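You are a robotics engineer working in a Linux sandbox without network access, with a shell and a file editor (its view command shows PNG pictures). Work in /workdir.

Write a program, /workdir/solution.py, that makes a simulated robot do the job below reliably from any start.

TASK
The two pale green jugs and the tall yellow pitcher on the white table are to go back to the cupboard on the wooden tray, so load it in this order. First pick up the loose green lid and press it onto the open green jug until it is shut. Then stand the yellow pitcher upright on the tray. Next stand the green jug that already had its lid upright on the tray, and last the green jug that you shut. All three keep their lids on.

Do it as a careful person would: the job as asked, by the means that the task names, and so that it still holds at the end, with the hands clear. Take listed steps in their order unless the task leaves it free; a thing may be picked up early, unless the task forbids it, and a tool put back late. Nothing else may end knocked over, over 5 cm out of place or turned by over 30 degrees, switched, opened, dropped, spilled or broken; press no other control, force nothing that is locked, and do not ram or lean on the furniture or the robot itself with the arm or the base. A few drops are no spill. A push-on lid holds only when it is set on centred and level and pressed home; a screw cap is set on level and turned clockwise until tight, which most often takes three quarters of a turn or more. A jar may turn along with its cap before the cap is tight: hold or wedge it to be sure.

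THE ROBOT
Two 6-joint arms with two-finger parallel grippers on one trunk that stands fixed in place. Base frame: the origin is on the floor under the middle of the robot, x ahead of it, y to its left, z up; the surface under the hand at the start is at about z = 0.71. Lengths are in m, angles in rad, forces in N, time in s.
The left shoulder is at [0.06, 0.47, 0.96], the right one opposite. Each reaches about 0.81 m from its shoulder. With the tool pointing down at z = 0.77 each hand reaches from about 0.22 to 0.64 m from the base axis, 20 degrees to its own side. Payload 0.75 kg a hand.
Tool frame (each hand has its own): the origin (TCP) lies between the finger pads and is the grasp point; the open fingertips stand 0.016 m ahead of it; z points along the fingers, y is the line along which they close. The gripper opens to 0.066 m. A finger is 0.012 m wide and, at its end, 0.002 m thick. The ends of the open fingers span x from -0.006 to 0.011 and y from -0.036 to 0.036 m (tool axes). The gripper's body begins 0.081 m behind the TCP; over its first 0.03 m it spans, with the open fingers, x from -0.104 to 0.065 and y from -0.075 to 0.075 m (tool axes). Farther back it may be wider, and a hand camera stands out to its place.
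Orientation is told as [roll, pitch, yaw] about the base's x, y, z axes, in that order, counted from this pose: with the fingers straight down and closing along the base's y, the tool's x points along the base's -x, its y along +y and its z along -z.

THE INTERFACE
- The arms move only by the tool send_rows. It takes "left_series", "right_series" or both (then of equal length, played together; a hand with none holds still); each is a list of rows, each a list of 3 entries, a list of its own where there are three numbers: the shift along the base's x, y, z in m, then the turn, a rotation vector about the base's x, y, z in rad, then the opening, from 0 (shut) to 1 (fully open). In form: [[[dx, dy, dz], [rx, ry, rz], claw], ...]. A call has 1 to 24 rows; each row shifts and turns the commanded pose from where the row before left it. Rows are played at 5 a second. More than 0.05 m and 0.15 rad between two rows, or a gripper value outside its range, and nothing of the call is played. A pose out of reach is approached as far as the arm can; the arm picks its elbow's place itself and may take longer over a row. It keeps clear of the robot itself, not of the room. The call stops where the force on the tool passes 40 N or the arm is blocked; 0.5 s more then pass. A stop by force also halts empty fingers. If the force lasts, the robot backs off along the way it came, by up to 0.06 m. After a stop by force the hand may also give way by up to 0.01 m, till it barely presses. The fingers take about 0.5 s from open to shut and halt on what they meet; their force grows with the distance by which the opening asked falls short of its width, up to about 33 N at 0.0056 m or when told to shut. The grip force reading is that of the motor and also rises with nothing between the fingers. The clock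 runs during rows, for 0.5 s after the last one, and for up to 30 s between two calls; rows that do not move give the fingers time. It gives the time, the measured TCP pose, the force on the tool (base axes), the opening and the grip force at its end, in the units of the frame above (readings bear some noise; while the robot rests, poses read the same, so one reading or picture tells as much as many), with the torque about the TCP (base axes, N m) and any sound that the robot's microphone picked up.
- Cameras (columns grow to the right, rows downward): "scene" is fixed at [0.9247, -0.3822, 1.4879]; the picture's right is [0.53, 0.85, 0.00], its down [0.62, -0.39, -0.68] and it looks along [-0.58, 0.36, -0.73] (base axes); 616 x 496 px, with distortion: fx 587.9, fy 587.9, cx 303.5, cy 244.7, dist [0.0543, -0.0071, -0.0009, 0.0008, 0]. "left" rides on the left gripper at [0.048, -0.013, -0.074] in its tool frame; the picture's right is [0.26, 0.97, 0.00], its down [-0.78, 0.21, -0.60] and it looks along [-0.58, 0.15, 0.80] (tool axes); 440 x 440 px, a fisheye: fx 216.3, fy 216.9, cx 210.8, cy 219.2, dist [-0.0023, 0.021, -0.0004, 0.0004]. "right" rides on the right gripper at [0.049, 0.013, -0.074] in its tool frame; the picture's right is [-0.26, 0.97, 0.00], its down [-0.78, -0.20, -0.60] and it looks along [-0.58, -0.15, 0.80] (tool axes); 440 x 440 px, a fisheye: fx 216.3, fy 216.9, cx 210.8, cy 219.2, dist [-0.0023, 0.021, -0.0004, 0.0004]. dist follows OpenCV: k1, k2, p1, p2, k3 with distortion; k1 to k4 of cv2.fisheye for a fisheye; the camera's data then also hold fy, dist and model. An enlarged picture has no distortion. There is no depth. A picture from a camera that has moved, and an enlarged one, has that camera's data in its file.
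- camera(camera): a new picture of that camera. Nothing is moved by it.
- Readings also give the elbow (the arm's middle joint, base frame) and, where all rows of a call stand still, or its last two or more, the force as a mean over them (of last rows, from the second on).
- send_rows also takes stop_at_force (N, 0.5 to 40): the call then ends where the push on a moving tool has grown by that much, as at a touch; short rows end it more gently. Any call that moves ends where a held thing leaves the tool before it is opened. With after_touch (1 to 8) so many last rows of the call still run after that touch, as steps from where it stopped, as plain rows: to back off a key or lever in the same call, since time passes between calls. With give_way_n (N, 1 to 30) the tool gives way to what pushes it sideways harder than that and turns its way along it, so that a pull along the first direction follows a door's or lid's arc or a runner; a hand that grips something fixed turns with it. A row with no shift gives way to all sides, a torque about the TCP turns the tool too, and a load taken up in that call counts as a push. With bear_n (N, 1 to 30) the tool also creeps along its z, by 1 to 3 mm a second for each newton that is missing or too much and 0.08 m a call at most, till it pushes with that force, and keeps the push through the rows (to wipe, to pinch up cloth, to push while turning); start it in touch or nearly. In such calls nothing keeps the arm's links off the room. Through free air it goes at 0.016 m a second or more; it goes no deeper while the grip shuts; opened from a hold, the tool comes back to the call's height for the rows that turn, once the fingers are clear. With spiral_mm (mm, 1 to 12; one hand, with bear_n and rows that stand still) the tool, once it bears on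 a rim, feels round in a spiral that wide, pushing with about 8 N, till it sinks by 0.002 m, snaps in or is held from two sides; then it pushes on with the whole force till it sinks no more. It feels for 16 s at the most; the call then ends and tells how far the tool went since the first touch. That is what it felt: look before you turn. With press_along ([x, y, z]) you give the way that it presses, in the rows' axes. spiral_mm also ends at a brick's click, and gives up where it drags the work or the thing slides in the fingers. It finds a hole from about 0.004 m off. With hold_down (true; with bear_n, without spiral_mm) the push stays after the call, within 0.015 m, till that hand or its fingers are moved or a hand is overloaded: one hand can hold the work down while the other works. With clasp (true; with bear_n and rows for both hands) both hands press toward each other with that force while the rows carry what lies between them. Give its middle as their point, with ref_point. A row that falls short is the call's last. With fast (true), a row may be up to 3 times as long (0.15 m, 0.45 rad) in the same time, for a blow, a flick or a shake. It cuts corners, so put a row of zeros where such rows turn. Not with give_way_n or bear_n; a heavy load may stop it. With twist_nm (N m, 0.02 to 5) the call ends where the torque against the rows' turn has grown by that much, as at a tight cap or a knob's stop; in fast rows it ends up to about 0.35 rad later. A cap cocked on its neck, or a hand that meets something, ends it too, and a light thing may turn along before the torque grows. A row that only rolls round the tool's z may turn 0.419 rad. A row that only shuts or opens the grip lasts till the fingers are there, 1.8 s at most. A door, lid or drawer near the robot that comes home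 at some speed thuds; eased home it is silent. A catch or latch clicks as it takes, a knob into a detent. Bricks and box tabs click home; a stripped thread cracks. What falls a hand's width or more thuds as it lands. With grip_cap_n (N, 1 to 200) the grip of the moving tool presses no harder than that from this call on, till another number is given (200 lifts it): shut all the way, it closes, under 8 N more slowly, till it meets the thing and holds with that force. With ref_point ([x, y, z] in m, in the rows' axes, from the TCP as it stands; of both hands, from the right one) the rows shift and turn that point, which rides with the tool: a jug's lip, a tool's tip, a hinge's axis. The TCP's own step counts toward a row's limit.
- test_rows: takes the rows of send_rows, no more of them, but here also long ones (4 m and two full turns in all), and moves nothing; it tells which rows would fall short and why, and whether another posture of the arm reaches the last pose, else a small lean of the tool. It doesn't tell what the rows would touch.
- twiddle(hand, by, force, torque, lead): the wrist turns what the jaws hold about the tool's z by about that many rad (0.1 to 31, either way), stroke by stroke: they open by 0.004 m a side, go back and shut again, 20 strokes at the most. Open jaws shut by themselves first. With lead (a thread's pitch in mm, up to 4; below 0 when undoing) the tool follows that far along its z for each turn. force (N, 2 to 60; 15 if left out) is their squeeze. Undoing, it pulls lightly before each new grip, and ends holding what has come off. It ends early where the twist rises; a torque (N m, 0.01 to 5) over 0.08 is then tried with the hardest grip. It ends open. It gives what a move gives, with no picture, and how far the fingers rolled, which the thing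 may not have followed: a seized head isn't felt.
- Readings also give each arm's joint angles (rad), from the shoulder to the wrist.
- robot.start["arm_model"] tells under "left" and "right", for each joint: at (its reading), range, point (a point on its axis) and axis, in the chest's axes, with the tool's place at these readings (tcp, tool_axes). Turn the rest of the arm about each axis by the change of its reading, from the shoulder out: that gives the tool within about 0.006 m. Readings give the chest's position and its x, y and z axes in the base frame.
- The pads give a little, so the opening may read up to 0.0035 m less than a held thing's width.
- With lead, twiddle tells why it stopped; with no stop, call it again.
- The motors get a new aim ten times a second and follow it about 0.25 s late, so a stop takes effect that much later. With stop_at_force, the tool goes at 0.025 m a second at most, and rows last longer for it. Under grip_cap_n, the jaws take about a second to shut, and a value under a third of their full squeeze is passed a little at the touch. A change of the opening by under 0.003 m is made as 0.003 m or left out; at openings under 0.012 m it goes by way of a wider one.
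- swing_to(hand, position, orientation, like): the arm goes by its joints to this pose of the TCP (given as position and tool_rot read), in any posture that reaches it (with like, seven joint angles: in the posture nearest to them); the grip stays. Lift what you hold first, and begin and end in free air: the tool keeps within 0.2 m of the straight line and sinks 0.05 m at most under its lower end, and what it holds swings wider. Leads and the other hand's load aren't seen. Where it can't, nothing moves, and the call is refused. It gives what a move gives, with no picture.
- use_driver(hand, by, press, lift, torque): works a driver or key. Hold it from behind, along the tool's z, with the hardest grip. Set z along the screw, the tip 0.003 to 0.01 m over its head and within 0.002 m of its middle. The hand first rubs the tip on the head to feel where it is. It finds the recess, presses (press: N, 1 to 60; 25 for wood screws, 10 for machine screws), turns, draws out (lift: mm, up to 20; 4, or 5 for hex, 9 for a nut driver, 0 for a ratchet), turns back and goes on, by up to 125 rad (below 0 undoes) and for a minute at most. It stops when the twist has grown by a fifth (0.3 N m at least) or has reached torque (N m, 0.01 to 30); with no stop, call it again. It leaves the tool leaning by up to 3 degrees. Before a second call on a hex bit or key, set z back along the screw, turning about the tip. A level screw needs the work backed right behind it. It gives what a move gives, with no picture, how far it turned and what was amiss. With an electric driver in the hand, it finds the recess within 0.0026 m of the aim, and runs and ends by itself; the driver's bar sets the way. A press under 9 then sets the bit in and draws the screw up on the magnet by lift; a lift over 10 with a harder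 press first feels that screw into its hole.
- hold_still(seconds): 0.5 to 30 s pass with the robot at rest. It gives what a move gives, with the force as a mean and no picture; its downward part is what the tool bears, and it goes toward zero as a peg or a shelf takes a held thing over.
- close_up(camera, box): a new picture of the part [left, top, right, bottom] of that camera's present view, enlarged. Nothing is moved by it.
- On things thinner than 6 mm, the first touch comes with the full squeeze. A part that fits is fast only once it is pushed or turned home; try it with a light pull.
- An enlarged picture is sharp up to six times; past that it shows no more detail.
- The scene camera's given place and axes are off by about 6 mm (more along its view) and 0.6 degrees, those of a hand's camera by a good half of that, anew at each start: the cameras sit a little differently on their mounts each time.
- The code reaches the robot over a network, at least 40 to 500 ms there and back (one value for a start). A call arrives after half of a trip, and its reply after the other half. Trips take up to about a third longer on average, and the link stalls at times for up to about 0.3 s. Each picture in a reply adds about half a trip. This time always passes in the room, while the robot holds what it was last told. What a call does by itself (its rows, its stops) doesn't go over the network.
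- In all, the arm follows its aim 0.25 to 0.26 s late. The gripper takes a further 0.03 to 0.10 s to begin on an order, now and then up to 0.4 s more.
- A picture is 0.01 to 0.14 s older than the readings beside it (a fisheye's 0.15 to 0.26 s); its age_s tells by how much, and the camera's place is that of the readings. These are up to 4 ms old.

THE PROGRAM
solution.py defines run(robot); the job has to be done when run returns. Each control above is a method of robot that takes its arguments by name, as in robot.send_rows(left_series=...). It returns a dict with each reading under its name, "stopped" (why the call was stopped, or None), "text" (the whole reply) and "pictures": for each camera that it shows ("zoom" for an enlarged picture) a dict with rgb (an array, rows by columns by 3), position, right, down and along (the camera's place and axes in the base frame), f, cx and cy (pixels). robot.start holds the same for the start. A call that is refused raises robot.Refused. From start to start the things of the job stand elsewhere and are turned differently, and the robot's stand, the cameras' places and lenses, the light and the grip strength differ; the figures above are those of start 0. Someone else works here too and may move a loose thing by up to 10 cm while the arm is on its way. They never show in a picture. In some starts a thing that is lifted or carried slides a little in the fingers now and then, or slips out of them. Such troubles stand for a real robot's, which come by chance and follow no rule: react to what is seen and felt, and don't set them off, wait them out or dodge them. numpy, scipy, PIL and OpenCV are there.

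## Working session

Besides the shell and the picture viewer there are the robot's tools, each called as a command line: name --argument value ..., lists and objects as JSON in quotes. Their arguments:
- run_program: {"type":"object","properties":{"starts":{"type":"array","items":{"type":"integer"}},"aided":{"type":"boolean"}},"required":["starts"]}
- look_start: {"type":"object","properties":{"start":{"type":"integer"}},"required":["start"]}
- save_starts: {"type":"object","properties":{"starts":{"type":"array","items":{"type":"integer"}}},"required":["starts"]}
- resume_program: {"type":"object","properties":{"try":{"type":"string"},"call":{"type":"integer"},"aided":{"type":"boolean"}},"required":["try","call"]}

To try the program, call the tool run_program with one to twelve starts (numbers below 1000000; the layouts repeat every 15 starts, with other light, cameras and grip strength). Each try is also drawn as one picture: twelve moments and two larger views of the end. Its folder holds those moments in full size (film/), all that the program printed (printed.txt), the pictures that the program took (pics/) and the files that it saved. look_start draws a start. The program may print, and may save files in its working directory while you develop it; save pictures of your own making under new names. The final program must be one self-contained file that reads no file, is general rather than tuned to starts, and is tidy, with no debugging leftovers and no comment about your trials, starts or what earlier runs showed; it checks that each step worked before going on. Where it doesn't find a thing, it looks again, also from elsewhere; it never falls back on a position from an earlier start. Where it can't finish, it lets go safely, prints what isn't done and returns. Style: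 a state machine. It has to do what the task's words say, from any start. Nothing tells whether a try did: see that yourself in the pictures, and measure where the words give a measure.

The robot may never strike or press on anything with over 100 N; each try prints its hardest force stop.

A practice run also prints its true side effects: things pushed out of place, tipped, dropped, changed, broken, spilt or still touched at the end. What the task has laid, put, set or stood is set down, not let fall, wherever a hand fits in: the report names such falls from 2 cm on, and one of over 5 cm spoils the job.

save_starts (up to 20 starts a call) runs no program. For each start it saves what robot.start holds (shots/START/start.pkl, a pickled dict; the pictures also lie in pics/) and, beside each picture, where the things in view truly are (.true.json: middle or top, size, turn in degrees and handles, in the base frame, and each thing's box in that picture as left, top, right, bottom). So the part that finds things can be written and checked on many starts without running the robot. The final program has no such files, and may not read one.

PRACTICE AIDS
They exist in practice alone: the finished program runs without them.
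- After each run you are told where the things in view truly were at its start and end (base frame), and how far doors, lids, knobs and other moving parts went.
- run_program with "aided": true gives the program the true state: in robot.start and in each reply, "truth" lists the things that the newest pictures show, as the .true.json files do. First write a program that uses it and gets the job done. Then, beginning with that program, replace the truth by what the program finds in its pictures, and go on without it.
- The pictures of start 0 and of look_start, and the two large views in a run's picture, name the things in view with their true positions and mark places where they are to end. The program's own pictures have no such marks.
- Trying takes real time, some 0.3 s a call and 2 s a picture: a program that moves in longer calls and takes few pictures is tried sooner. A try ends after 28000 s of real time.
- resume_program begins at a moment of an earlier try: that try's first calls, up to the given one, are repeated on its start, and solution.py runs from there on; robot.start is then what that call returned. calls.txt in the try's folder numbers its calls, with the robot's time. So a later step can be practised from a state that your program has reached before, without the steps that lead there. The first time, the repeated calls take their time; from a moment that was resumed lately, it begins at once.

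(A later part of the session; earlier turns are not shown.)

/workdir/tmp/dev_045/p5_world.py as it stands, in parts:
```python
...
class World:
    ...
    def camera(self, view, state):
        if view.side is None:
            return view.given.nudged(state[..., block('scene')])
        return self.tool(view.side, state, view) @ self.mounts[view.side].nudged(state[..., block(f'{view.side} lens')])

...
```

```bash
cd /workdir; cat dev/p6_plan.py
```

```text
# ---------------------------------------------------------------- planning
# Obstacles are upright solids: a rectangle rounded off by a radius that changes with height.
# Rows: x, y, half length, half width, radius below, radius above, bottom, top. A handle comes last.

JUG_SOLIDS = [(0, 0, 0, 0, 0.041, 0.054, 0, 0.184), (0, 0, 0, 0, 0.018, 0.018, 0.18, 0.2),
              (-0.05, 0, 0, 0, 0.002, 0.01, 0.15, 0.174), (0.074, 0, 0.024, 0.011, 0, 0, 0.057, 0.169)]
SOLIDS = {
    'tray': [(0, s * 0.132, 0.2, 0.008, 0, 0, 0, 0.045) for s in (-1, 1)]
    + [(s * 0.192, 0, 0.008, 0.14, 0, 0, 0, 0.062) for s in (-1, 1)],
    'lid': [(0, 0, 0, 0, 0.052, 0.052, 0, 0.038), (0, 0, 0, 0, 0.018, 0.018, 0, 0.052)],
    'open jug': JUG_SOLIDS[:1] + JUG_SOLIDS[2:],
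    'shut jug': JUG_SOLIDS,
    'pitcher': [(0, 0, 0, 0, 0.055, 0.069, 0, 0.242), (0, 0, 0, 0, 0.032, 0.032, 0.24, 0.256),
                (-0.065, 0, 0, 0, 0.002, 0.013, 0.19, 0.233), (0.09, 0, 0.029, 0.011, 0, 0, 0.05, 0.224)],
}
TABLE = (0, 0, 2, 2, 0, 0, 0, TABLE_Z)
BOARD = (-0.05, 0, 0.25, 0.62, 0, 0, 0, 0.845)  # the robot's own board and mast
MAST = (-0.15, 0, 0, 0, 0.08, 0.08, 0, 2)
UNEXPLORED = (0.6, 0, 0.4, 0.8, 0, 0, 0, 0.96)  # the space in which a vessel may stand that is not found yet
HANDLE_GRIPS = {'pitcher': (0.112, 0.183, 0.05), 'shut jug': (0.093, 0.128, 0.0)}  # radius, height, slant of the bar
RIB_HEIGHTS = {'lid': 0.0465, 'shut jug': LID_SEAT + 0.0465, 'pitcher': 0.2505}
GRIP_OPENING = 0.034
APPROACH = 0.075
SKEWS = (0, -0.2, 0.2, -0.4, 0.4, -0.55, 0.55)


def placed_solids(rows, pose=Pose()):
    rows = np.array(rows, float)
    centres = Pose(pose.p, rot_z(pose.yaw))(rows[:, :3] * [1, 1, 0])
    return np.c_[centres[:, :2], rows[:, 2:6], rows[:, 6:] + pose.p[2], np.full(len(rows), pose.yaw)]


def gaps_to(solids, points, radii):
    """The distance of a set of balls from each of the solids."""
    x, y, half_x, half_y, r_low, r_high, low, high, yaw = solids.T.astype(np.float32)
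    px, py, pz = np.moveaxis(points.astype(np.float32), -1, 0)[..., None]
    u = np.abs((px - x) * np.cos(yaw) + (py - y) * np.sin(yaw)) - half_x
    v = np.abs((py - y) * np.cos(yaw) - (px - x) * np.sin(yaw)) - half_y
    across = np.sqrt(np.maximum(u, 0) ** 2 + np.maximum(v, 0) ** 2) \
        - r_low - (r_high - r_low) * np.clip((pz - low) / (high - low), 0, 1)
    above = np.maximum(low - pz, pz - high)
    distance = np.where((across > 0) & (above > 0), np.sqrt(across ** 2 + above ** 2), np.maximum(across, above))
    return (distance - np.reshape(radii, (-1, 1))).min(-2)


def skin(shape):
    """Points on the surface of a thing, in its own frame."""
    points = []
    for x, _, half_x, half_y, r_low, r_high, low, high in SOLIDS[shape]:
        levels = np.linspace(0, 1, int((high - low) / 0.06) + 2)
        if half_x:
            points.append(slab(half_y, *((x + half_x, low + (high - low) * t) for t in levels)))
        else:
            rings = [(r_low + (r_high - r_low) * t, low + (high - low) * t) for t in levels]
            points.append(lathe(*rings, count=16 if r_high > 0.04 else 2) + [x, 0, 0])
    return np.vstack(points)


def comfort(q):
    """How well a joint path keeps off limits, full stretch and a straight wrist: 1 is best, -inf is unfit."""
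    margins = np.stack([(np.minimum(q - JOINT_LOW, JOINT_HIGH - q).min(-1) - 0.06) / 0.2,
                        (np.abs(q[..., 4]) - 0.25) / 0.4, (q[..., 2] - ELBOW_SKEW - 0.25) / 0.5]).min((0, -1))
    smooth = np.abs(np.diff(q, axis=-2)).max((-1, -2), initial=0) < 0.7
    stretch = np.maximum(STRETCHED - q[..., 2].min(-1), 0)
    return np.where(smooth & (margins > 0), np.minimum(margins, 1) - 12 * stretch, -np.inf)


def roominess(gap):
    """The worth of a clearance; too little is unfit."""
    return np.where(gap > 0.005, -(np.maximum(0.03 - gap, 0) / 0.015) ** 2, -np.inf)


def best_of(hopes, loss):
    """The index and value of the best hope after its loss (0 or less), which is costly and so worked out lazily."""
    order = np.argsort(-hopes)
    best = None, -np.inf
    for first in range(0, min(len(order), 1600), 40):
        batch = order[first:first + 40]
        batch = batch[hopes[batch] > best[1] + 0.2]
        if not len(batch):
            break
        values = hopes[batch] + loss(batch)
        if values.max() > best[1]:
            best = batch[np.argmax(values)], values.max()
    return best


def backed_off(tool, distance):
    return tool.shifted(-tool.R[..., 2] * np.asarray(distance)[..., None])


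def pinch(shape, heading, lean):
    """The tool's pose, in a thing's frame, that pinches the rib of its lid."""
    R = pointing(heading, lean)
    return Pose(RIB_HEIGHTS[shape] * UP - R @ [0.003, 0, 0.010], R)


class Grasp:
    """A way to take a thing with one arm and bend of its wrist.

    hold is the tool's pose in the thing's frame as the fingers arrive; grip is the thing's pose in the tool frame
    once they have shut and squared it up."""

    def __init__(self, name, side, bend, hold, grip, value):
        self.name, self.side, self.bend, self.hold, self.grip, self.value = name, side, bend, hold, grip, value


class Planner:
    def __init__(self, world):
        self.world = world
        self.random = np.random.default_rng(0)
        self.failed_grasps = set()
        self.ribs = {'lid': 0.0, 'lidded jug': -0.15, 'open jug': 0.0, 'pitcher': 1.13}  # each rib's yaw on its thing

    def obstacles(self, side, skip=(), no_handle=None):
        solids = [placed_solids([BOARD, MAST, (*shoulder(OTHER[side])[:2], 0, 0, 0.25, 0.25, 0.85, 1.4),
                                 (*shoulder(side)[:2], 0, 0, 0.08, 0.08, 0, 1.0)])]
        if any(name not in self.world.things for name in VESSELS):
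            solids.append(placed_solids([UNEXPLORED]))
        for name, thing in self.world.things.items():
            rows = SOLIDS[thing.shape]
            if not thing.turn_known and name != 'lid':
                reach = rows[-1][0] + rows[-1][2]
                rows = rows + [(0, 0, 0, 0, reach, reach, *rows[-1][6:])]
            if name not in skip and not thing.carrier:
                solids.append(placed_solids(rows[:-1] if name == no_handle else rows, self.world.pose(name)))
                if thing.stray:
                    solids.append(solids[-1] + thing.stray * np.array([0, 0, 0, 0, 1, 1, 0, 0, 0]))
        return np.vstack(solids)

    @staticmethod
    def gaps(side, q, solids, opening, load=None):
        """The arm's clearance from each solid, the table and itself; a load is given as points in the tool frame."""
        centres, radii = arm_balls(side, q, opening)
        radii[:16] -= 0.007  # the fingers are seen from close by and need less room
        gaps = gaps_to(solids, centres, radii)
        if load is not None:
            gaps = np.minimum(gaps, gaps_to(solids, forward(side, q)(load), 0.001))
        own = norm(centres[..., 16:-11, None, :] - centres[..., None, -7:, :]) - radii[16:-11, None] - radii[-7:]
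        table = gaps_to(placed_solids([TABLE]), centres, radii)
        return np.concatenate([gaps, table, own.min((-1, -2))[..., None] + 0.02], -1)

    def gap(self, *arguments):
        return self.gaps(*arguments).min(-1)

    def route(self, side, start, goal, opening, load=None):
        """Joint waypoints from start to goal that keep clear of everything."""
        solids = self.obstacles(side)
        ends = self.gaps(side, np.array([start, goal]), solids, opening, load)
        ends = np.minimum(ends, np.clip(ends.min(1, keepdims=True), 0.012, 0.04)) - 0.004
        flips = start[4] * goal[4] < 0
        for spread in (0, 0.15, 0.3, 0.3, 0.5, 0.5, 0.8, 0.8):
            count = 120 if spread else 1
            detours = self.random.normal(size=(count, 2, 6)) * [0.7, 0.7, 0.7, 1, 1, 0.5] - [0, 0.6, 0.3, 0, 0, 0]
            vias = start + (goal - start) * np.sort(self.random.random((count, 2, 1)), 1) + spread * detours
            if flips:  # the wrist passes through straight while the other joints rest
                vias[:, 1] = vias[:, 0]
            vias[..., 4] = np.sign([start[4], goal[4]]) * (0.3 if flips else np.maximum(np.abs(vias[..., 4]), 0.3))
            vias = np.clip(vias, JOINT_LOW + [0.1, 0.1, STRETCHED, 0.1, 0.1, 0.1], JOINT_HIGH - 0.1)
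            corners = np.concatenate([np.tile(start, (count, 1, 1)), vias, np.tile(goal, (count, 1, 1))], 1)
            legs = np.diff(corners, axis=1)

            def blocked(batch):
                q = corners[batch, :3, None] + legs[batch, :, None] * np.linspace(0, 1, 16)[:, None]
                need = np.minimum(ends[0] + 0.06 * norm(q - start)[..., None],
                                  ends[1] + 0.06 * norm(q - goal)[..., None])
                clear = self.gaps(side, q, solids, opening, load) > np.minimum(need, 0.035)
                return np.where(clear.all((1, 2, 3)), 0, -np.inf)

            index, _ = best_of(-norm(legs * [2, 2, 1.5, 1, 1, 0.5]).sum(1), blocked)
            if index is not None:
                return corners[index, 1:]
        raise Setback(f'no clear way for the {side} arm')

    def viewpoint(self, side, point, variety=0.0):
        """Joint angles from which the hand's camera looks down on a point, or None."""
        bearing = np.arctan2(*(point - shoulder(side))[1::-1])
        swing, lean, distance = grid(np.linspace(-1.2, 1.2, 7), np.linspace(0, 0.9, 7), [0.14, 0.18, 0.24])
        R = pointing(bearing + swing, lean)
        q = inverse(side, backed_off(Pose(point - 0.025 * R[..., 0], R), distance), 1)
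        hopes = comfort(q[:, None]) - 1.5 * lean - 0.3 * np.abs(swing) - 10 * np.abs(distance - 0.18)
        hopes += variety * self.random.normal(size=len(q))
        solids = self.obstacles(side)
        index, _ = best_of(hopes, lambda batch: roominess(self.gap(side, q[batch], solids, FULL_OPENING) - 0.025))
        return None if index is None else q[index]

    def grasps(self, name, pivot, holds, **exempt):
        """The fit ones among the holds (pose, worth), also skewed about the pivot, for either arm and bend."""
        found = []
        solids = {side: self.obstacles(side, **exempt) for side in MIRROR}
        for side, bend, skew, (square, worth) in product(MIRROR, (1, -1), SKEWS, holds):
            hold = Pose(pivot, rot_z(skew)) @ square.shifted(-pivot)
            tool = self.world.pose(name) @ hold
            q = np.vstack([inverse(side, backed_off(tool, np.linspace(APPROACH, 0, 6)), bend),
                           inverse(side, tool.shifted(np.outer([0.035, 0.07], UP)), bend)])
            ease = comfort(q)
            if np.isfinite(ease):
                room = roominess(self.gap(side, q[:6], solids[side], GRIP_OPENING).min())
                doubt = sum(np.exp(-3 * norm(hold.offset_from(g.hold)) ** 2)
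                            for g in self.failed_grasps if (g.name, g.side) == (name, side))
                value = worth + ease + room - doubt - 4 * abs(skew) - 0.1 * (bend < 0)
                found.append(Grasp(name, side, bend, hold, square.inverse(), float(value)))
        return found

    def rib_grasps(self, name, worth=0):
        """Pinches on the rib of a lid."""
        shape = self.world.things[name].shape
        holds = [(pinch(shape, self.ribs[name] + end, lean), worth - 1.5 * abs(lean - 0.25))
                 for end, lean in product((0, np.pi), np.radians([5, 15, 25, 35, 45]))]
        return self.grasps(name, RIB_HEIGHTS[shape] * UP, holds, skip=[name])

    def handle_grasps(self, name):
        """Grips on the handle's upright bar, with one finger through the loop."""
        radius, height, slant = HANDLE_GRIPS[self.world.things[name].shape]
        bar = np.array([radius, 0, height])
        holds = [(Pose(bar, rot_y(slant) @ pointing(way * np.pi / 2, lean, roll)),
                  -1.2 * abs(lean - 1.3) - 0.5 * (roll == 0))
                 for way, lean, roll in product((-1, 1), np.radians([35, 50, 60, 70, 80, 90]), (0, np.pi))]
        return self.grasps(name, bar, holds, no_handle=name)

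    @staticmethod
    def best_grasp(grasps, sequel):
        """The grasp that does best together with what has to follow it (whose worth is 1 at most)."""
        best = None, -np.inf
        for grasp in sorted(grasps, key=lambda g: -g.value):
            if grasp.value + 1 > best[1] + 0.2:
                value = grasp.value + sequel(grasp)
                best = (grasp, value) if value > best[1] else best
        if best[0] is None:
            raise Setback('no grasp is in reach')
        return best[0]

    def stations(self, grasp):
        """Joint angles from which to look on the way to a grasp: well away if there is room, then just in front."""
        front = backed_off(self.world.pose(grasp.name) @ grasp.hold, APPROACH)
        away = backed_off(front, np.array([0.07, 0.07, 0.04, 0.0])).shifted(np.outer([0.03, 0.08, 0.08, 0.1], UP))
        q = inverse(grasp.side, away, grasp.bend)
        room = self.gap(grasp.side, np.nan_to_num(q), self.obstacles(grasp.side), FULL_OPENING)
        return [*q[(comfort(q[:, None]) > 0) & (room > 0.025)][:1], inverse(grasp.side, front, grasp.bend)]

    def lid_grasp(self):
        """A pinch on the lid's rib with which the arm can press the lid onto the jug or, failing that, pass it on."""
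        grasps = self.rib_grasps('lid')
        try:
            return self.best_grasp(grasps, lambda g: self.lid_turn(g.side, g.grip)[2])
        except Setback:
            return self.best_grasp(grasps, lambda g: self.lid_relay(g.side, g.bend, g.grip)[1])

    def lid_relay(self, side, bend, grip):
        """Where on the tray this arm can lay the lid for the other one to press it onto the jug, and the worth."""
        other, lean = OTHER[side], 0.45
        x, y, yaw, end = grid(np.linspace(-0.1, 0.1, 7), np.linspace(-0.045, 0.045, 3),
                              np.radians(np.arange(0, 360, 15)), [0, np.pi])
        places = self.world.pose('tray') @ Pose.upright(x, y, TRAY_FLOOR, yaw)
        back, up = APPROACH * np.array([0, 0, 0.5, 1]), np.outer([0.07, 0, 0, 0], UP)
        lay = inverse(side, backed_off((places @ grip.inverse())[:, None], back).shifted(up), bend)
        take = inverse(other, backed_off((places @ pinch('lid', end, lean))[:, None], back).shifted(up), 1)

        def loss(batch):
            return sum(roominess(self.gap(s, q[batch], self.obstacles(s, skip=['lid']), GRIP_OPENING).min(1))
                       for s, q in ((side, lay), (other, take)))

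        index, value = best_of(np.minimum(comfort(lay), comfort(take)), loss)
        if index is None or not np.isfinite(self.lid_turn(other, pinch('lid', 0, lean).inverse())[2]):
            return None, -np.inf
        return places[index], value

    def lid_turn(self, side, grip):
        """The yaw of the lid on the jug that suits the arm best, the wrist's bend for it, and its worth."""
        yaw, bend = grid(np.radians(np.arange(-180, 180, 10)), [1, -1])
        lids = Pose(self.world.pose('open jug').p + np.outer([LID_SEAT, 0.19, 0.22], UP), rot_z(yaw[:, None]))
        q = inverse(side, lids @ grip.inverse(), bend[:, None])
        solids = self.obstacles(side, skip=['open jug', 'lid'])
        hopes = comfort(q) - np.abs(np.nan_to_num(q[:, 0])) @ [0, 0, 0, 0.5, 0, 0.1] - 0.3 * (bend < 0)
        index, value = best_of(hopes, lambda batch: roominess(self.gap(side, q[batch], solids, 0.02).min(1)))
        return (0, 1, value) if index is None else (yaw[index], bend[index], value)

    def vessel_grasp(self, name, slots):
        """A grasp with which the vessel can reach the tray: by the handle, or by the lid where that is out of reach."""
        return self.best_grasp(self.handle_grasps(name) + self.rib_grasps(name, -4), lambda g: self.carriage(
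            name, g.side, g.bend, g.grip, self.world.pose(name) @ g.hold @ g.grip, slots)[1])

    def carriage(self, name, side, bend, grip, start, slots):
        """The vessel's poses from start to a place on the tray near its slot, and their worth.

        slots holds the slot of this vessel and of those still to come, in the tray's frame."""
        tray, shape = self.world.pose('tray'), self.world.things[name].shape
        x, y, spin, height = grid(np.linspace(-0.12, 0.12, 13), np.linspace(-0.06, 0.06, 7),
                                  np.radians(np.arange(-195, 196, 15)), [0.068, 0.088])
        goal = tray(np.c_[x, y, np.full(len(x), TRAY_FLOOR)])
        hopes = -15 * norm(goal - tray(slots[name])) - 0.25 * np.abs(spin) - 15 * (height - 0.068)
        share = np.r_[0, np.linspace(0, 1, 10), 1, 1]
        points = start.p + (goal - start.p)[:, None] * share[:, None]
        points[:, 1:-2, 2] = TABLE_Z + height[:, None]
        points[:, -2, 2] += 0.025
        poses = Pose(points, rot_z(start.yaw + spin[:, None] * share))
        tools = poses @ grip.inverse()
        q = np.concatenate([inverse(side, tools, bend),
                            inverse(side, backed_off(tools[:, -1:], np.array([0.5, 1]) * APPROACH), bend)], 1)
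        solids, load = self.obstacles(side, skip=[name]), grip(skin(shape))
        later = [placed_solids(JUG_SOLIDS[:1], Pose(tray(slot))) for other, slot in slots.items() if other != name]

        def loss(batch):
            gaps = np.c_[self.gap(side, q[batch, 1:-3], solids, GRIP_OPENING, load),
                         self.gap(side, q[batch, -3:], solids, GRIP_OPENING)]
            value = roominess(gaps) @ np.r_[np.full(gaps.shape[1] - 3, 0.2), 0.7, 0.7, 0.7]
            if later:
                left_over = gaps_to(np.vstack(later), poses[batch, -1](skin(shape)), 0.01).min(-1)
                value += np.maximum(roominess(left_over), -5)
            return value

        index, value = best_of(hopes + comfort(q), loss)
        return (None if index is None else poses[index]), value

    def is_free(self, name, side, pose):
        """Whether a vessel at pose stands on the tray and clear of everything."""
        gaps = gaps_to(self.obstacles(side, skip=[name]), pose(skin(self.world.things[name].shape)), 0)
        return self.world.in_tray(pose.p) and gaps.min() > 0.002

    def slots(self):
        """A zigzag of three places on the tray, each on the side from which its vessel comes."""
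        now = self.world.pose('tray').inverse()(np.array([self.world.pose(name).p for name in VESSELS]))
        zigzag = np.array([(0.1, -0.04, TRAY_FLOOR), (-0.01, 0.06, TRAY_FLOOR), (-0.12, -0.06, TRAY_FLOOR)])
        options = [zigzag * [sx, sy, 1] for sx in (1, -1) for sy in (1, -1)]
        return dict(zip(VESSELS, min(options, key=lambda places: np.sum((places - now) ** 2))))
```

```bash
cd /workdir; ls runs/047_start588837 runs/047_start588837/pics | head -150; cat runs/047_start588837/printed.txt; tail -90 runs/047_start588837/calls.txt | cut -c1-200
```

```text
runs/047_start588837:
calls.txt
film
film.png
pics
printed.txt
solution.py

runs/047_start588837/pics:
000_left.json
000_left.png
000_right.json
000_right.png
000_scene.json
000_scene.png
008_scene.json
008_scene.png
009_zoom.json
009_zoom.png
010_zoom.json
010_zoom.png
012_zoom.json
012_zoom.png
013_zoom.json
013_zoom.png
014_zoom.json
014_zoom.png
015_zoom.json
015_zoom.png
018_scene.json
018_scene.png
019_right.json
019_right.png
021_scene.json
021_scene.png
022_right.json
022_right.png
024_scene.json
024_scene.png
025_zoom.json
025_zoom.png
026_right.json
026_right.png
028_scene.json
028_scene.png
029_zoom.json
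029_zoom.png
030_right.json
030_right.png
035_scene.json
035_scene.png
036_zoom.json
036_zoom.png
037_right.json
037_right.png
043_scene.json
043_scene.png
044_zoom.json
044_zoom.png
045_right.json
045_right.png
049_scene.json
049_scene.png
050_zoom.json
050_zoom.png
051_right.json
051_right.png
057_scene.json
057_scene.png
058_zoom.json
058_zoom.png
059_right.json
059_right.png
068_right.json
068_right.png
089_scene.json
089_scene.png
090_zoom.json
090_zoom.png
091_right.json
091_right.png
095_scene.json
095_scene.png
096_right.json
096_right.png
099_scene.json
099_scene.png
100_zoom.json
100_zoom.png
101_right.json
101_right.png
103_scene.json
103_scene.png
104_zoom.json
104_zoom.png
105_right.json
105_right.png
110_scene.json
110_scene.png
111_zoom.json
111_zoom.png
112_right.json
112_right.png
118_scene.json
118_scene.png
119_zoom.json
119_zoom.png
120_right.json
120_right.png
124_scene.json
124_scene.png
125_zoom.json
125_zoom.png
126_right.json
126_right.png
128_scene.json
128_scene.png
129_zoom.json
129_zoom.png
130_right.json
130_right.png
146_scene.json
146_scene.png
147_zoom.json
147_zoom.png
148_right.json
148_right.png
154_scene.json
154_scene.png
155_right.json
155_right.png
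157_scene.json
157_scene.png
158_zoom.json
158_zoom.png
159_right.json
159_right.png
161_scene.json
161_scene.png
162_zoom.json
162_zoom.png
163_right.json
163_right.png
168_scene.json
168_scene.png
169_zoom.json
169_zoom.png
170_right.json
170_right.png
175_scene.json
release: the lidded jug does not stand where it was left
survey: could not make out the lidded jug
survey: could not make out the lidded jug
survey: could not make out the lidded jug
Not done: stand the jug that had its lid on the tray
Not done: stand the jug that was open on the tray
446 807.9 s send_rows
447 809.1 s send_rows
448 809.3 s camera
449 810.3 s close_up
450 815.7 s send_rows
451 816.6 s send_rows
452 816.9 s camera
453 817.8 s camera
454 823.3 s send_rows
455 824.3 s send_rows
456 824.5 s camera
457 825.5 s close_up
458 830.9 s send_rows
459 832.7 s send_rows
460 832.9 s camera
461 833.9 s camera
462 839.4 s send_rows
463 841.1 s send_rows
464 841.4 s camera
465 842.3 s close_up
466 847.3 s send_rows
467 847.5 s camera
468 848.5 s camera
469 853.5 s send_rows
470 853.8 s camera
471 854.7 s close_up
472 859.5 s send_rows
473 859.8 s camera
474 860.7 s camera
475 865.6 s send_rows
476 865.9 s camera
477 866.8 s close_up
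478 871.5 s send_rows
479 871.7 s camera
480 872.7 s camera
481 877.6 s send_rows
482 877.8 s camera
483 878.7 s close_up
484 883.4 s send_rows
485 883.7 s camera
486 884.6 s camera
487 889.5 s send_rows
488 889.8 s camera
489 890.7 s close_up
490 895.9 s send_rows
491 896.1 s camera
492 897.0 s camera
493 902.3 s send_rows
494 902.6 s camera
495 903.6 s close_up
496 909.0 s send_rows
497 911.6 s send_rows
498 911.8 s camera
499 912.7 s camera
500 918.2 s send_rows
501 920.8 s send_rows
502 921.0 s camera
503 922.0 s close_up
504 927.4 s send_rows
505 928.6 s send_rows
506 928.9 s camera
507 929.8 s camera
508 935.2 s send_rows
509 936.4 s send_rows
510 936.6 s camera
511 937.5 s close_up
512 942.9 s send_rows
513 944.1 s send_rows
514 944.3 s camera
515 945.2 s camera
516 950.7 s send_rows
517 951.9 s send_rows
518 952.1 s camera
519 953.0 s close_up
520 957.3 s send_rows
521 957.6 s camera
522 958.5 s camera
523 963.2 s send_rows
524 963.5 s camera
525 964.3 s close_up
526 968.5 s send_rows
527 968.8 s camera
528 969.6 s camera
529 974.0 s send_rows
530 974.2 s camera
531 975.1 s close_up
532 979.8 s send_rows
533 980.1 s camera
534 980.9 s camera
535 985.7 s send_rows
```

```bash
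cd /workdir; sed -n 150,245p runs/047_start588837/calls.txt | tr '\n' ';'; echo; ls runs/047_start588837/pics/*.png | sed 's/.*\///' | sed -n 68,120p | tr '\n' ' '; cat dev/mont.py
```

```text
150 244.4 s close_up;151 245.5 s camera;152 248.6 s send_rows;153 250.5 s send_rows;154 251.9 s send_rows;155 254.1 s send_rows;156 254.3 s camera;157 255.0 s close_up;158 255.6 s camera;159 258.9 s send_rows;160 262.2 s send_rows;161 262.5 s camera;162 263.3 s close_up;163 263.9 s camera;164 266.8 s send_rows;165 267.1 s camera;166 267.9 s close_up;167 268.5 s camera;168 270.8 s send_rows;169 271.7 s send_rows;170 272.7 s send_rows;171 273.7 s send_rows;172 274.6 s send_rows;173 275.6 s send_rows;174 276.6 s send_rows;175 277.5 s send_rows;176 278.5 s send_rows;177 279.5 s send_rows;178 280.4 s send_rows;179 281.4 s send_rows;180 282.4 s send_rows;181 283.4 s send_rows;182 284.3 s send_rows;183 285.5 s send_rows;184 286.5 s send_rows;185 287.5 s send_rows;186 288.5 s send_rows;187 289.5 s send_rows;188 290.5 s send_rows;189 291.4 s send_rows;190 292.4 s send_rows;191 293.6 s send_rows;192 294.9 s send_rows;193 297.7 s send_rows;194 297.9 s camera;195 299.3 s close_up;196 300.7 s camera;197 303.4 s send_rows;198 306.2 s send_rows;199 306.4 s camera;200 307.9 s close_up;201 309.3 s camera;202 312.3 s send_rows;203 317.1 s send_rows;204 319.5 s send_rows;205 319.8 s camera;206 320.9 s close_up;207 322.1 s close_up;208 323.4 s close_up;209 324.0 s close_up;210 325.2 s close_up;211 330.8 s send_rows;212 331.0 s camera;213 332.3 s camera;214 333.9 s close_up;215 339.5 s send_rows;216 344.3 s send_rows;217 345.8 s send_rows;218 346.1 s camera;219 347.5 s camera;220 349.2 s close_up;221 354.9 s send_rows;222 356.3 s send_rows;223 360.9 s send_rows;224 361.1 s camera;225 362.4 s camera;226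 363.7 s close_up;227 369.1 s send_rows;228 373.9 s send_rows;229 375.5 s send_rows;230 375.7 s camera;231 376.8 s camera;232 378.2 s close_up;233 384.1 s send_rows;234 385.7 s send_rows;235 390.5 s send_rows;236 391.6 s send_rows;237 391.9 s camera;238 393.0 s camera;239 398.7 s send_rows;240 399.9 s send_rows;241 400.1 s camera;242 401.0 s close_up;243 406.4 s send_rows;244 406.6 s camera;245 407.5 s camera;
168_scene.png 169_zoom.png 170_right.png 175_scene.png 176_zoom.png 177_right.png 180_scene.png 181_zoom.png 182_right.png 184_scene.png 185_zoom.png 186_right.png 215_scene.png 216_zoom.png 217_right.png 220_scene.png 221_zoom.png 222_right.png 226_scene.png 227_zoom.png 228_zoom.png 229_zoom.png 230_zoom.png 231_zoom.png 233_scene.png 234_right.png 235_zoom.png 239_scene.png 240_left.png 241_zoom.png 245_scene.png 246_right.png 247_zoom.png 251_scene.png 252_left.png 253_zoom.png 258_scene.png 259_right.png 262_scene.png 263_zoom.png 265_scene.png 266_right.png 268_scene.png 269_zoom.png 271_scene.png 272_right.png 274_scene.png 275_zoom.png 277_scene.png 278_left.png 280_scene.png 281_zoom.png 283_scene.png import sys, glob
from PIL import Image, ImageDraw
def mont(files,out,cols=3,size=None,labels=None):
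    ims=[Image.open(f).convert('RGB') if isinstance(f,str) else Image.fromarray(f) for f in files]
    if size: ims=[i.resize((size,int(i.height*size/i.width)),Image.LANCZOS) for i in ims]
    w=max(i.width for i in ims); h=max(i.height for i in ims)
    W=Image.new('RGB',(w*min(cols,len(ims)),h*((len(ims)+cols-1)//cols)))
    for k,i in enumerate(ims):
        lab=labels[k] if labels else (files[k].split('/')[-1] if isinstance(files[k],str) else str(k))
        ImageDraw.Draw(i).text((4,4),lab,fill=(255,60,60))
        W.paste(i,(w*(k%cols),h*(k//cols)))
    W.save(out)
if __name__=='__main__':
    mont(sys.argv[4:],sys.argv[1],int(sys.argv[2]),int(sys.argv[3]) or None)
```

```bash
cd /workdir; P=runs/047_start588837/pics; python dev/mont.py tmp/m.png 3 480 $P/175_scene.png $P/176_zoom.png $P/177_right.png $P/180_scene.png $P/181_zoom.png $P/182_right.png $P/184_scene.png $P/185_zoom.png $P/186_right.png $P/215_scene.png $P/216_zoom.png $P/217_right.png
```

```text
(no output)
```

View /workdir/tmp/m.png

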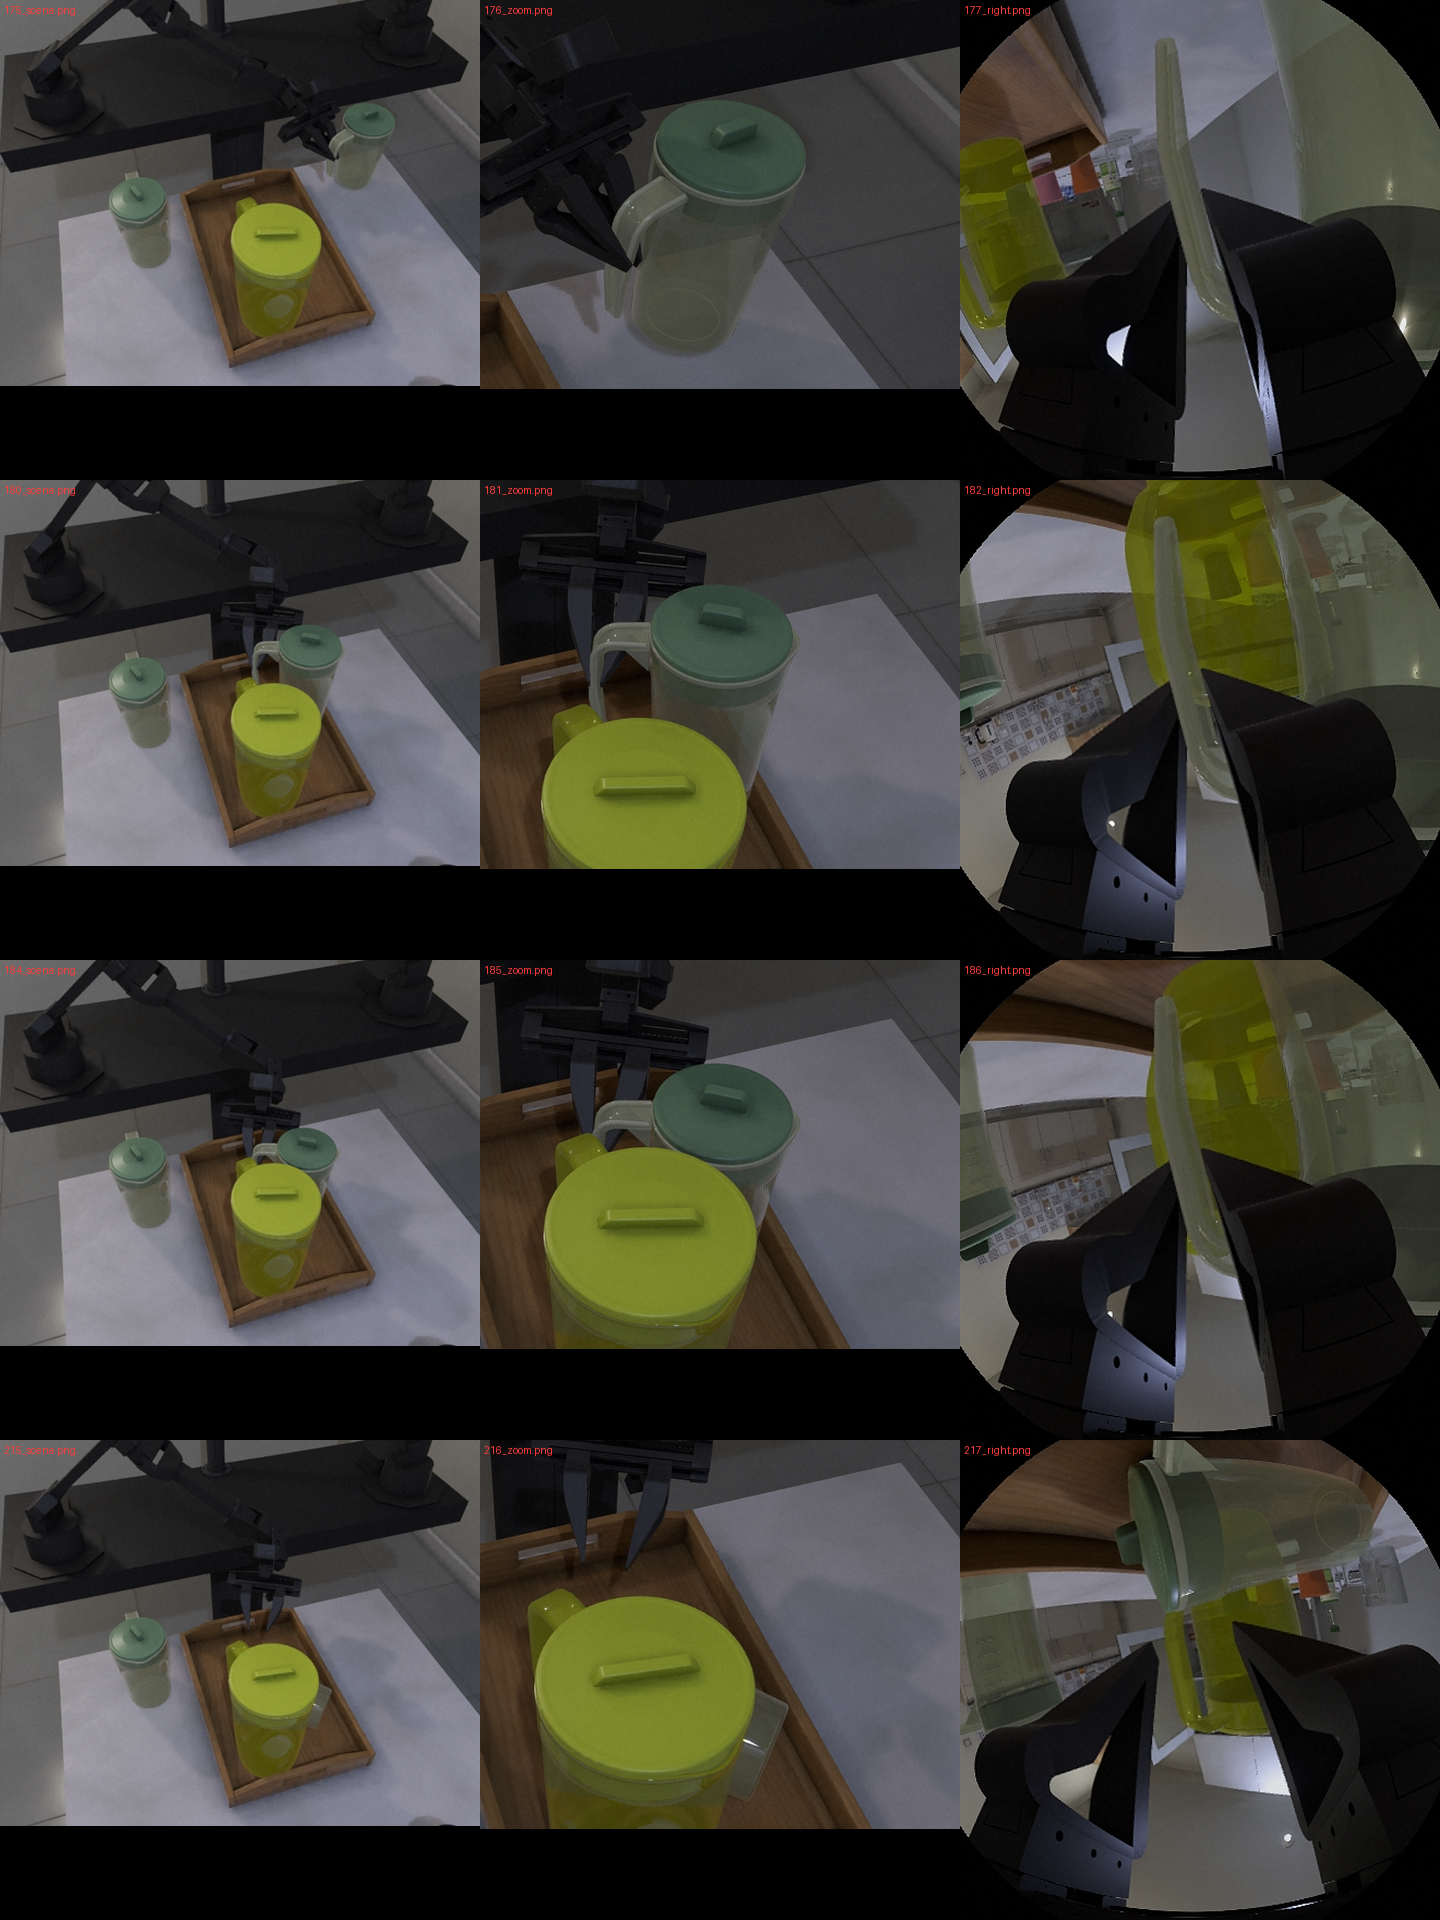

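```bash
cd /workdir; cat > solution.py <<'E'
def run(robot):
    import numpy as np
    def show(r, tag):
        print(tag, r.get('time'), r.get('right_position'), r.get('right_tool_rot'), r.get('right_gripper_width'))
        for t in r.get('truth') or []:
            print('   ', {k: v for k, v in t.items() if k not in ('box',)} if isinstance(t, dict) else t)
    show(robot.start, 'start')
    show(robot.camera(camera='scene'), 'scene')
    robot.close_up(camera='scene', box=[290,130,470,330])
    robot.camera(camera='right')
E
cat dev/p5_world.py
```

```text
# ---------------------------------------------------------------- keeping track of the things

NAMES = {'pitcher': 'pitcher', 'tray': 'tray', 'lid': 'lid', 'lidded jug': 'shut jug', 'open jug': 'open jug'}
VESSELS = ['pitcher', 'lidded jug', 'open jug']  # in the order of loading
BLOCKS = ['scene', 'left', 'right', 'left lens', 'right lens', *NAMES]
SURE = 0.55  # share of an outline that has to lie on clear edges
STRAY = 0.1  # how far a thing that is missed may have been moved


def block(name):
    return slice(6 * BLOCKS.index(name), 6 * BLOCKS.index(name) + 6)


def standing(shift, spin):
    """Standard deviations for a thing that stands upright on a known surface."""
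    return np.array([shift, shift, 2e-4, 1e-3, 1e-3, spin])


class Thing:
    """A thing's shape and rough pose: in the base frame, or in the tool frame of the hand that carries it."""

    def __init__(self, shape, anchor, carrier=None):
        self.shape, self.anchor, self.carrier = shape, anchor, carrier
        self.confirmed = self.turn_known = True
        self.turn_votes = 0
        self.stray = 0.0  # how far from this pose it may be

    def miss(self):
        """Notes that the thing is not where it was, but probably near there."""
        self.confirmed, self.stray = False, STRAY


class World:
    """A Kalman filter over the things' poses, the joints' offsets and the cameras' mounting errors."""

    def __init__(self, link, arms):
        self.arms = arms
        self.shapes = dict(NAMES)
        self.things = {}
        self.focus = None  # the thing whose turn is checked anew in every picture
        self.strikes = dict.fromkeys(NAMES, 0)
        self.ruled_out = {}
        self.set_down = set()
        self.state = np.zeros(6 * len(BLOCKS))
        self.cov = np.diag(np.r_[[0.008] * 3, [0.011] * 3, [0.035] * 12, ([0.004] * 3 + [0.006] * 3) * 2,
                                 np.ones(6 * len(NAMES))] ** 2)
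        pictures = link.robot.start['pictures']
        self.mounts = {s: arm.read_pose.inverse() @ View(pictures[s]).given for s, arm in arms.items()}
        self.last_joints = {s: arm.joints for s, arm in arms.items()}

    def put(self, name, pose, sigma, carrier=None):
        known = self.things[name].turn_known if name in self.things else True
        self.things[name] = Thing(self.shapes[name], pose, carrier)
        self.things[name].turn_known = known
        at = block(name)
        self.state[at] = self.cov[at] = self.cov[:, at] = 0
        self.cov[at, at] = np.diag(sigma ** 2)

    def stand(self, name, sigma):
        """Takes a thing to stand upright on the surface under it."""
        pose = self.pose(name)
        self.put(name, Pose.upright(*pose.p[:2], self.floor(*pose.p[:2]), pose.yaw), sigma)

    def loaded(self, name):
        """Whether a vessel that the robot has set down is seen to stand well inside the tray."""
        in_sight = name in VESSELS and name in self.things and self.things[name].confirmed
        return in_sight and name in self.set_down and self.in_tray(self.pose(name).p, 0.04)

    def unclear(self):
        """The things whose place or turn is in doubt. The turn of a loaded vessel is only worth a few looks."""
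        clear = [name for name, thing in self.things.items()
                 if thing.confirmed and (thing.turn_known or self.loaded(name) and self.strikes[name] > 2)]
        return [name for name in self.shapes if name not in clear]

    def strike(self, name):
        """Counts a look that left a thing in doubt. Every fifth rules its place out as a false sighting, or back in."""
        self.strikes[name] += 1
        if self.strikes[name] % 5 == 0:
            self.ruled_out[name] = [self.pose(name).p] if name in self.things else []
            self.things.pop(name, None)

    def shut_jug(self):
        """From now on the loose lid is a part of the jug that was open."""
        del self.shapes['lid'], self.things['lid']
        self.shapes['open jug'] = self.things['open jug'].shape = 'shut jug'
        self.loosen('open jug', standing(0.003, 0.05))

    def loosen(self, name, sigma):
        self.cov[block(name), block(name)] += np.diag(np.square(sigma))

    def tool(self, side, state=None, view=None):
        """The true pose of a tool; a picture from its camera tells its reading at that moment."""
        arm = self.arms[side]
        offsets = (self.state if state is None else state)[..., block(side)]
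        read = view.given @ self.mounts[side].inverse() if view and view.side == side else arm.read_pose
        q = np.delete(arm.reading('joint angles'), 2)
        return forward(side, q + offsets) @ forward(side, q).inverse() @ read

    def camera(self, view, state):
        if view.side is None:
            return view.given.nudged(state[..., block('scene')])
        return self.tool(view.side, state, view) @ self.mounts[view.side].nudged(state[..., block(f'{view.side} lens')])

    def pose(self, name, state=None, view=None):
        state = self.state if state is None else state
        if name == 'fingers':
            return self.tool(view.side, state, view)
        thing, error = self.things[name], state[..., block(name)]
        if thing.carrier:
            return self.tool(thing.carrier, state, view) @ Pose().nudged(error) @ thing.anchor
        return thing.anchor.nudged(error)

    def grip(self, name):
        """The pose of a carried thing in the tool frame."""
        return Pose().nudged(self.state[block(name)]) @ self.things[name].anchor

    def in_tray(self, point, margin=0.0):
        """Whether a point lies over the tray, that far inside its edge."""
        return 'tray' in self.things and np.all(np.abs(self.pose('tray').inverse()(point)[:2]) < TRAY_HALF - margin)

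    def floor(self, x, y):
        """The height of the surface at a place: the tray's floor or the table."""
        return TABLE_Z + TRAY_FLOOR * self.in_tray(np.array([x, y, TABLE_Z]))

    def stage(self, view, state):
        """Sets the view's camera and what hides things from it, and returns the scene for this state."""
        view.camera = self.camera(view, state)
        scene = {}
        for name, thing in self.things.items():
            parts = [part for part in SHAPES[thing.shape] if thing.turn_known or not part.pointer]
            scene[name] = parts, self.pose(name, state, view)
        balls = [arm_balls(s, arm.joints, arm.opening) for s, arm in self.arms.items() if s != view.side]
        view.balls = np.vstack([b[0] for b in balls]), np.concatenate([b[1] for b in balls])
        if view.side:
            tool, opening = self.tool(view.side, state, view), self.arms[view.side].opening
            view.screens = [tool(part.vertices) for part in fingers(opening, True)]
            if opening > FULL_OPENING - 0.001:
                scene['fingers'] = fingers(opening), tool
        return scene

    def fit(self, view, names):
        """The state and covariance after matching the outlines of these things, and the support for each."""
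        state, prior = self.state, np.linalg.inv(self.cov)
        information = prior
        for share in (1, 0.75, 0.5, 0.3, 0.15, 0.05):
            scene = self.stage(view, state)
            probes = state + 1e-6 * np.eye(len(state))
            by_camera = self.camera(view, probes).offset_from(view.camera).T / 1e-6
            by_thing = {n: self.pose(n, probes, view).offset_from(scene[n][1]).T / 1e-6 for n in names if n in scene}

            def terms(outline, pose, match):
                points, miss, slope, sigma = edge_misses(view, outline, pose, match)
                rows = np.c_[slope, np.cross(points - pose.p, slope)] @ by_thing[outline.name] \
                    - np.c_[slope, np.cross(points - view.camera.p, slope)] @ by_camera
                return rows, miss, sigma

            matches, found = [], outlines(view, scene, names)
            for outline in (o for o in found if len(o.points)):
                pose = scene[outline.name][1]
                rows = terms(outline, pose, match_edges(view, outline, pose, 1))[0]
                doubt = np.sqrt(np.median(np.sum(rows @ self.cov * rows, 1)))
                reach = int(3 + share * min(3 * doubt, 30))
                matches.append((outline, reach, match_edges(view, outline, pose, reach)))
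            for narrowing in (1, 0.5, 0.25):
                view.camera = self.camera(view, state)
                poses = {n: self.pose(n, state, view) for n in by_thing}
                information, gradient, hits = prior.copy(), prior @ (state - self.state), {}
                for outline, reach, match in matches:
                    rows, miss, sigma = terms(outline, poses[outline.name], match)
                    weight = (match[2] / (1 + (miss / (narrowing * reach + sigma)) ** 2) / sigma) ** 2
                    weight *= min(1, 25 / len(miss))
                    # A whole outline may look a little too large or shifted; such errors do not average out.
                    common = np.c_[0.7 * sigma, 0.25 * match[1]]
                    spread = np.diag(1 / (weight + 1e-9)) + common @ common.T
                    weighted = np.linalg.solve(spread, rows).T
                    information += weighted @ rows
                    gradient += weighted @ miss
                    hits[outline] = np.sum(np.minimum(match[2] / 0.6, 1) * (np.abs(miss) < 0.5 + 2 * sigma))
                state = state - np.linalg.solve(information, gradient)
        return state, np.linalg.inv(information), {o.name: support(o.name, found, hits) for o in hits}

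    def adopt(self, state, cov):
        self.state, self.cov = state, (cov + cov.T) / 2
        for side, arm in self.arms.items():
            arm.offsets = state[block(side)]

    def absorb(self, view, trusted=()):
        """Learns from a picture. Returns the things that it confirms, where they were or near there.

        It casts no doubt on the trusted things."""
        for side, arm in self.arms.items():
            self.loosen(side, np.full(6, 0.0003 + 0.003 * np.sqrt(min(1, norm(arm.joints - self.last_joints[side])))))
            self.last_joints[side] = arm.joints
        self.loosen('scene', np.full(6, 3e-4))
        for name, thing in self.things.items():
            self.loosen(name, [0.001] * 3 + [0.01] * 3 if thing.carrier else [3e-4, 3e-4, 0, 0, 0, 0.005])
        names = [*self.things, 'fingers']
        state, cov, votes = self.fit(view, names)
        missed = [n for n, (share, size) in votes.items() if share < SURE]
        if missed:
            state, cov, _ = self.fit(view, [n for n in names if n not in missed])
        self.adopt(state, cov)
        seen = {n for n, (share, size) in votes.items() if share >= SURE and size >= 0.3}
        for name in self.shapes:
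            thing, (share, size) = self.things.get(name), votes.get(name, (1, 0))
            if name not in {*seen, *trusted} and (not thing or thing.stray or share < SURE and size >= 0.25):
                if self.trace_slide(view, name) if thing and thing.carrier else self.search(view, name):
                    seen.add(name)
                elif thing and not thing.carrier and share < (0.15 if view.side else 0.4) and size >= 0.5:
                    thing.miss()
            if name in seen:
                thing = self.things[name]
                thing.confirmed, thing.stray = True, 0.0
                if not thing.carrier and (name == self.focus or not thing.turn_known):
                    self.find_turn(view, name)
        return seen

    def trace_slide(self, view, name):
        """Looks for a carried thing that has slid in the fingers."""
        cov = self.cov.copy()
        self.loosen(name, [0.012] * 3 + [0.15] * 3)
        state, wider_cov, votes = self.fit(view, [name])
        found = votes.get(name, (0, 0))[0] >= SURE + 0.1
        self.adopt(*((state, wider_cov) if found else (self.state, cov)))
        return found

    def search(self, view, name):
        """Looks for a thing all over the picture, or near its last place if it has one."""
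        shape, before = self.shapes[name], self.things.get(name)
        last = self.pose(name) if before else None
        others = [self.pose(n).p for n, t in self.things.items() if n not in (name, 'tray') and not t.carrier]

        def allowed(ground):
            free = np.all([norm((ground - p)[..., :2]) > 0.085 for p in others], 0)
            return free & (norm((ground - last.p)[..., :2]) < 0.06 + STRAY) if before else free

        self.stage(view, self.state)
        if name == 'tray':
            places = [place for place in [tray_candidate(view)] if place]
        else:
            places = [(*xy, last.yaw if before else 0) for xy in disc_candidates(view, shape, TABLE_Z + 0.004, allowed)]
        least_share, least_size = {'wood': (0.6, 0.55), 'green': (0.8, 0.4)}.get(SHAPES[shape][0].cue, (0.6, 0.4))
        saved, options = (self.state.copy(), self.cov.copy()), []
        for x, y, yaw in places:
            z = TABLE_Z if name == 'tray' else self.floor(x, y)
            self.put(name, Pose.upright(x, y, z, yaw), standing(0.012, 0.06))
            self.things[name].turn_known = name == 'tray'
            state, cov, votes = self.fit(view, [name])
            share, size = votes.get(name, (0, 0))
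            fresh = all(norm(self.pose(name, state).p - p) > 0.03 for p in self.ruled_out.get(name, []))
            if fresh and share >= least_share and size >= least_size:
                options.append((share + 0.2 * size, self.things[name], state, cov))
        self.state, self.cov = saved
        self.things.pop(name, None)
        if options:
            _, self.things[name], state, cov = max(options, key=lambda option: option[0])
            self.adopt(state, cov)
        elif before:
            self.things[name] = before
        return bool(options)

    def find_turn(self, view, name):
        """Gathers votes for the direction of a handle or rib and settles on one that stands out."""
        thing = self.things[name]
        scores, period, lead = (rib_scores, np.pi, 0.15) if name == 'lid' else (handle_scores, 2 * np.pi, 0.03)
        yaws = np.linspace(0, period, 90, endpoint=False)
        scene = self.stage(view, self.state)
        pose = scene[name][1]
        scene[name] = SHAPES[thing.shape], pose
        thing.turn_votes = (0 if thing.turn_known else thing.turn_votes) + scores(view, scene, name, yaws)
        best = np.argmax(thing.turn_votes)
        rival = thing.turn_votes[np.abs(wrap(yaws - yaws[best], period)) > 0.5].max()
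        if thing.turn_votes[best] > max(rival, 0) + lead:
            thing.anchor = Pose(thing.anchor.p, rot_z(wrap(yaws[best] - pose.yaw, period)) @ thing.anchor.R)
            thing.turn_known = True
            self.loosen(name, standing(0, 0.06))
            self.adopt(*self.fit(view, [name])[:2])


def support(name, found, hits):
    """The share of a thing's visible outline that lies on clear edges, and the share of it that is in view."""
    hit, shown, hidden = np.sum([np.array([hits.get(o, 0), len(o.points), o.hidden])
                                 * (0.3 if o.part.cue in ('tint', 'shade') else 1) for o in found if o.name == name], 0)
    return hit / shown, shown / (shown + hidden)
```

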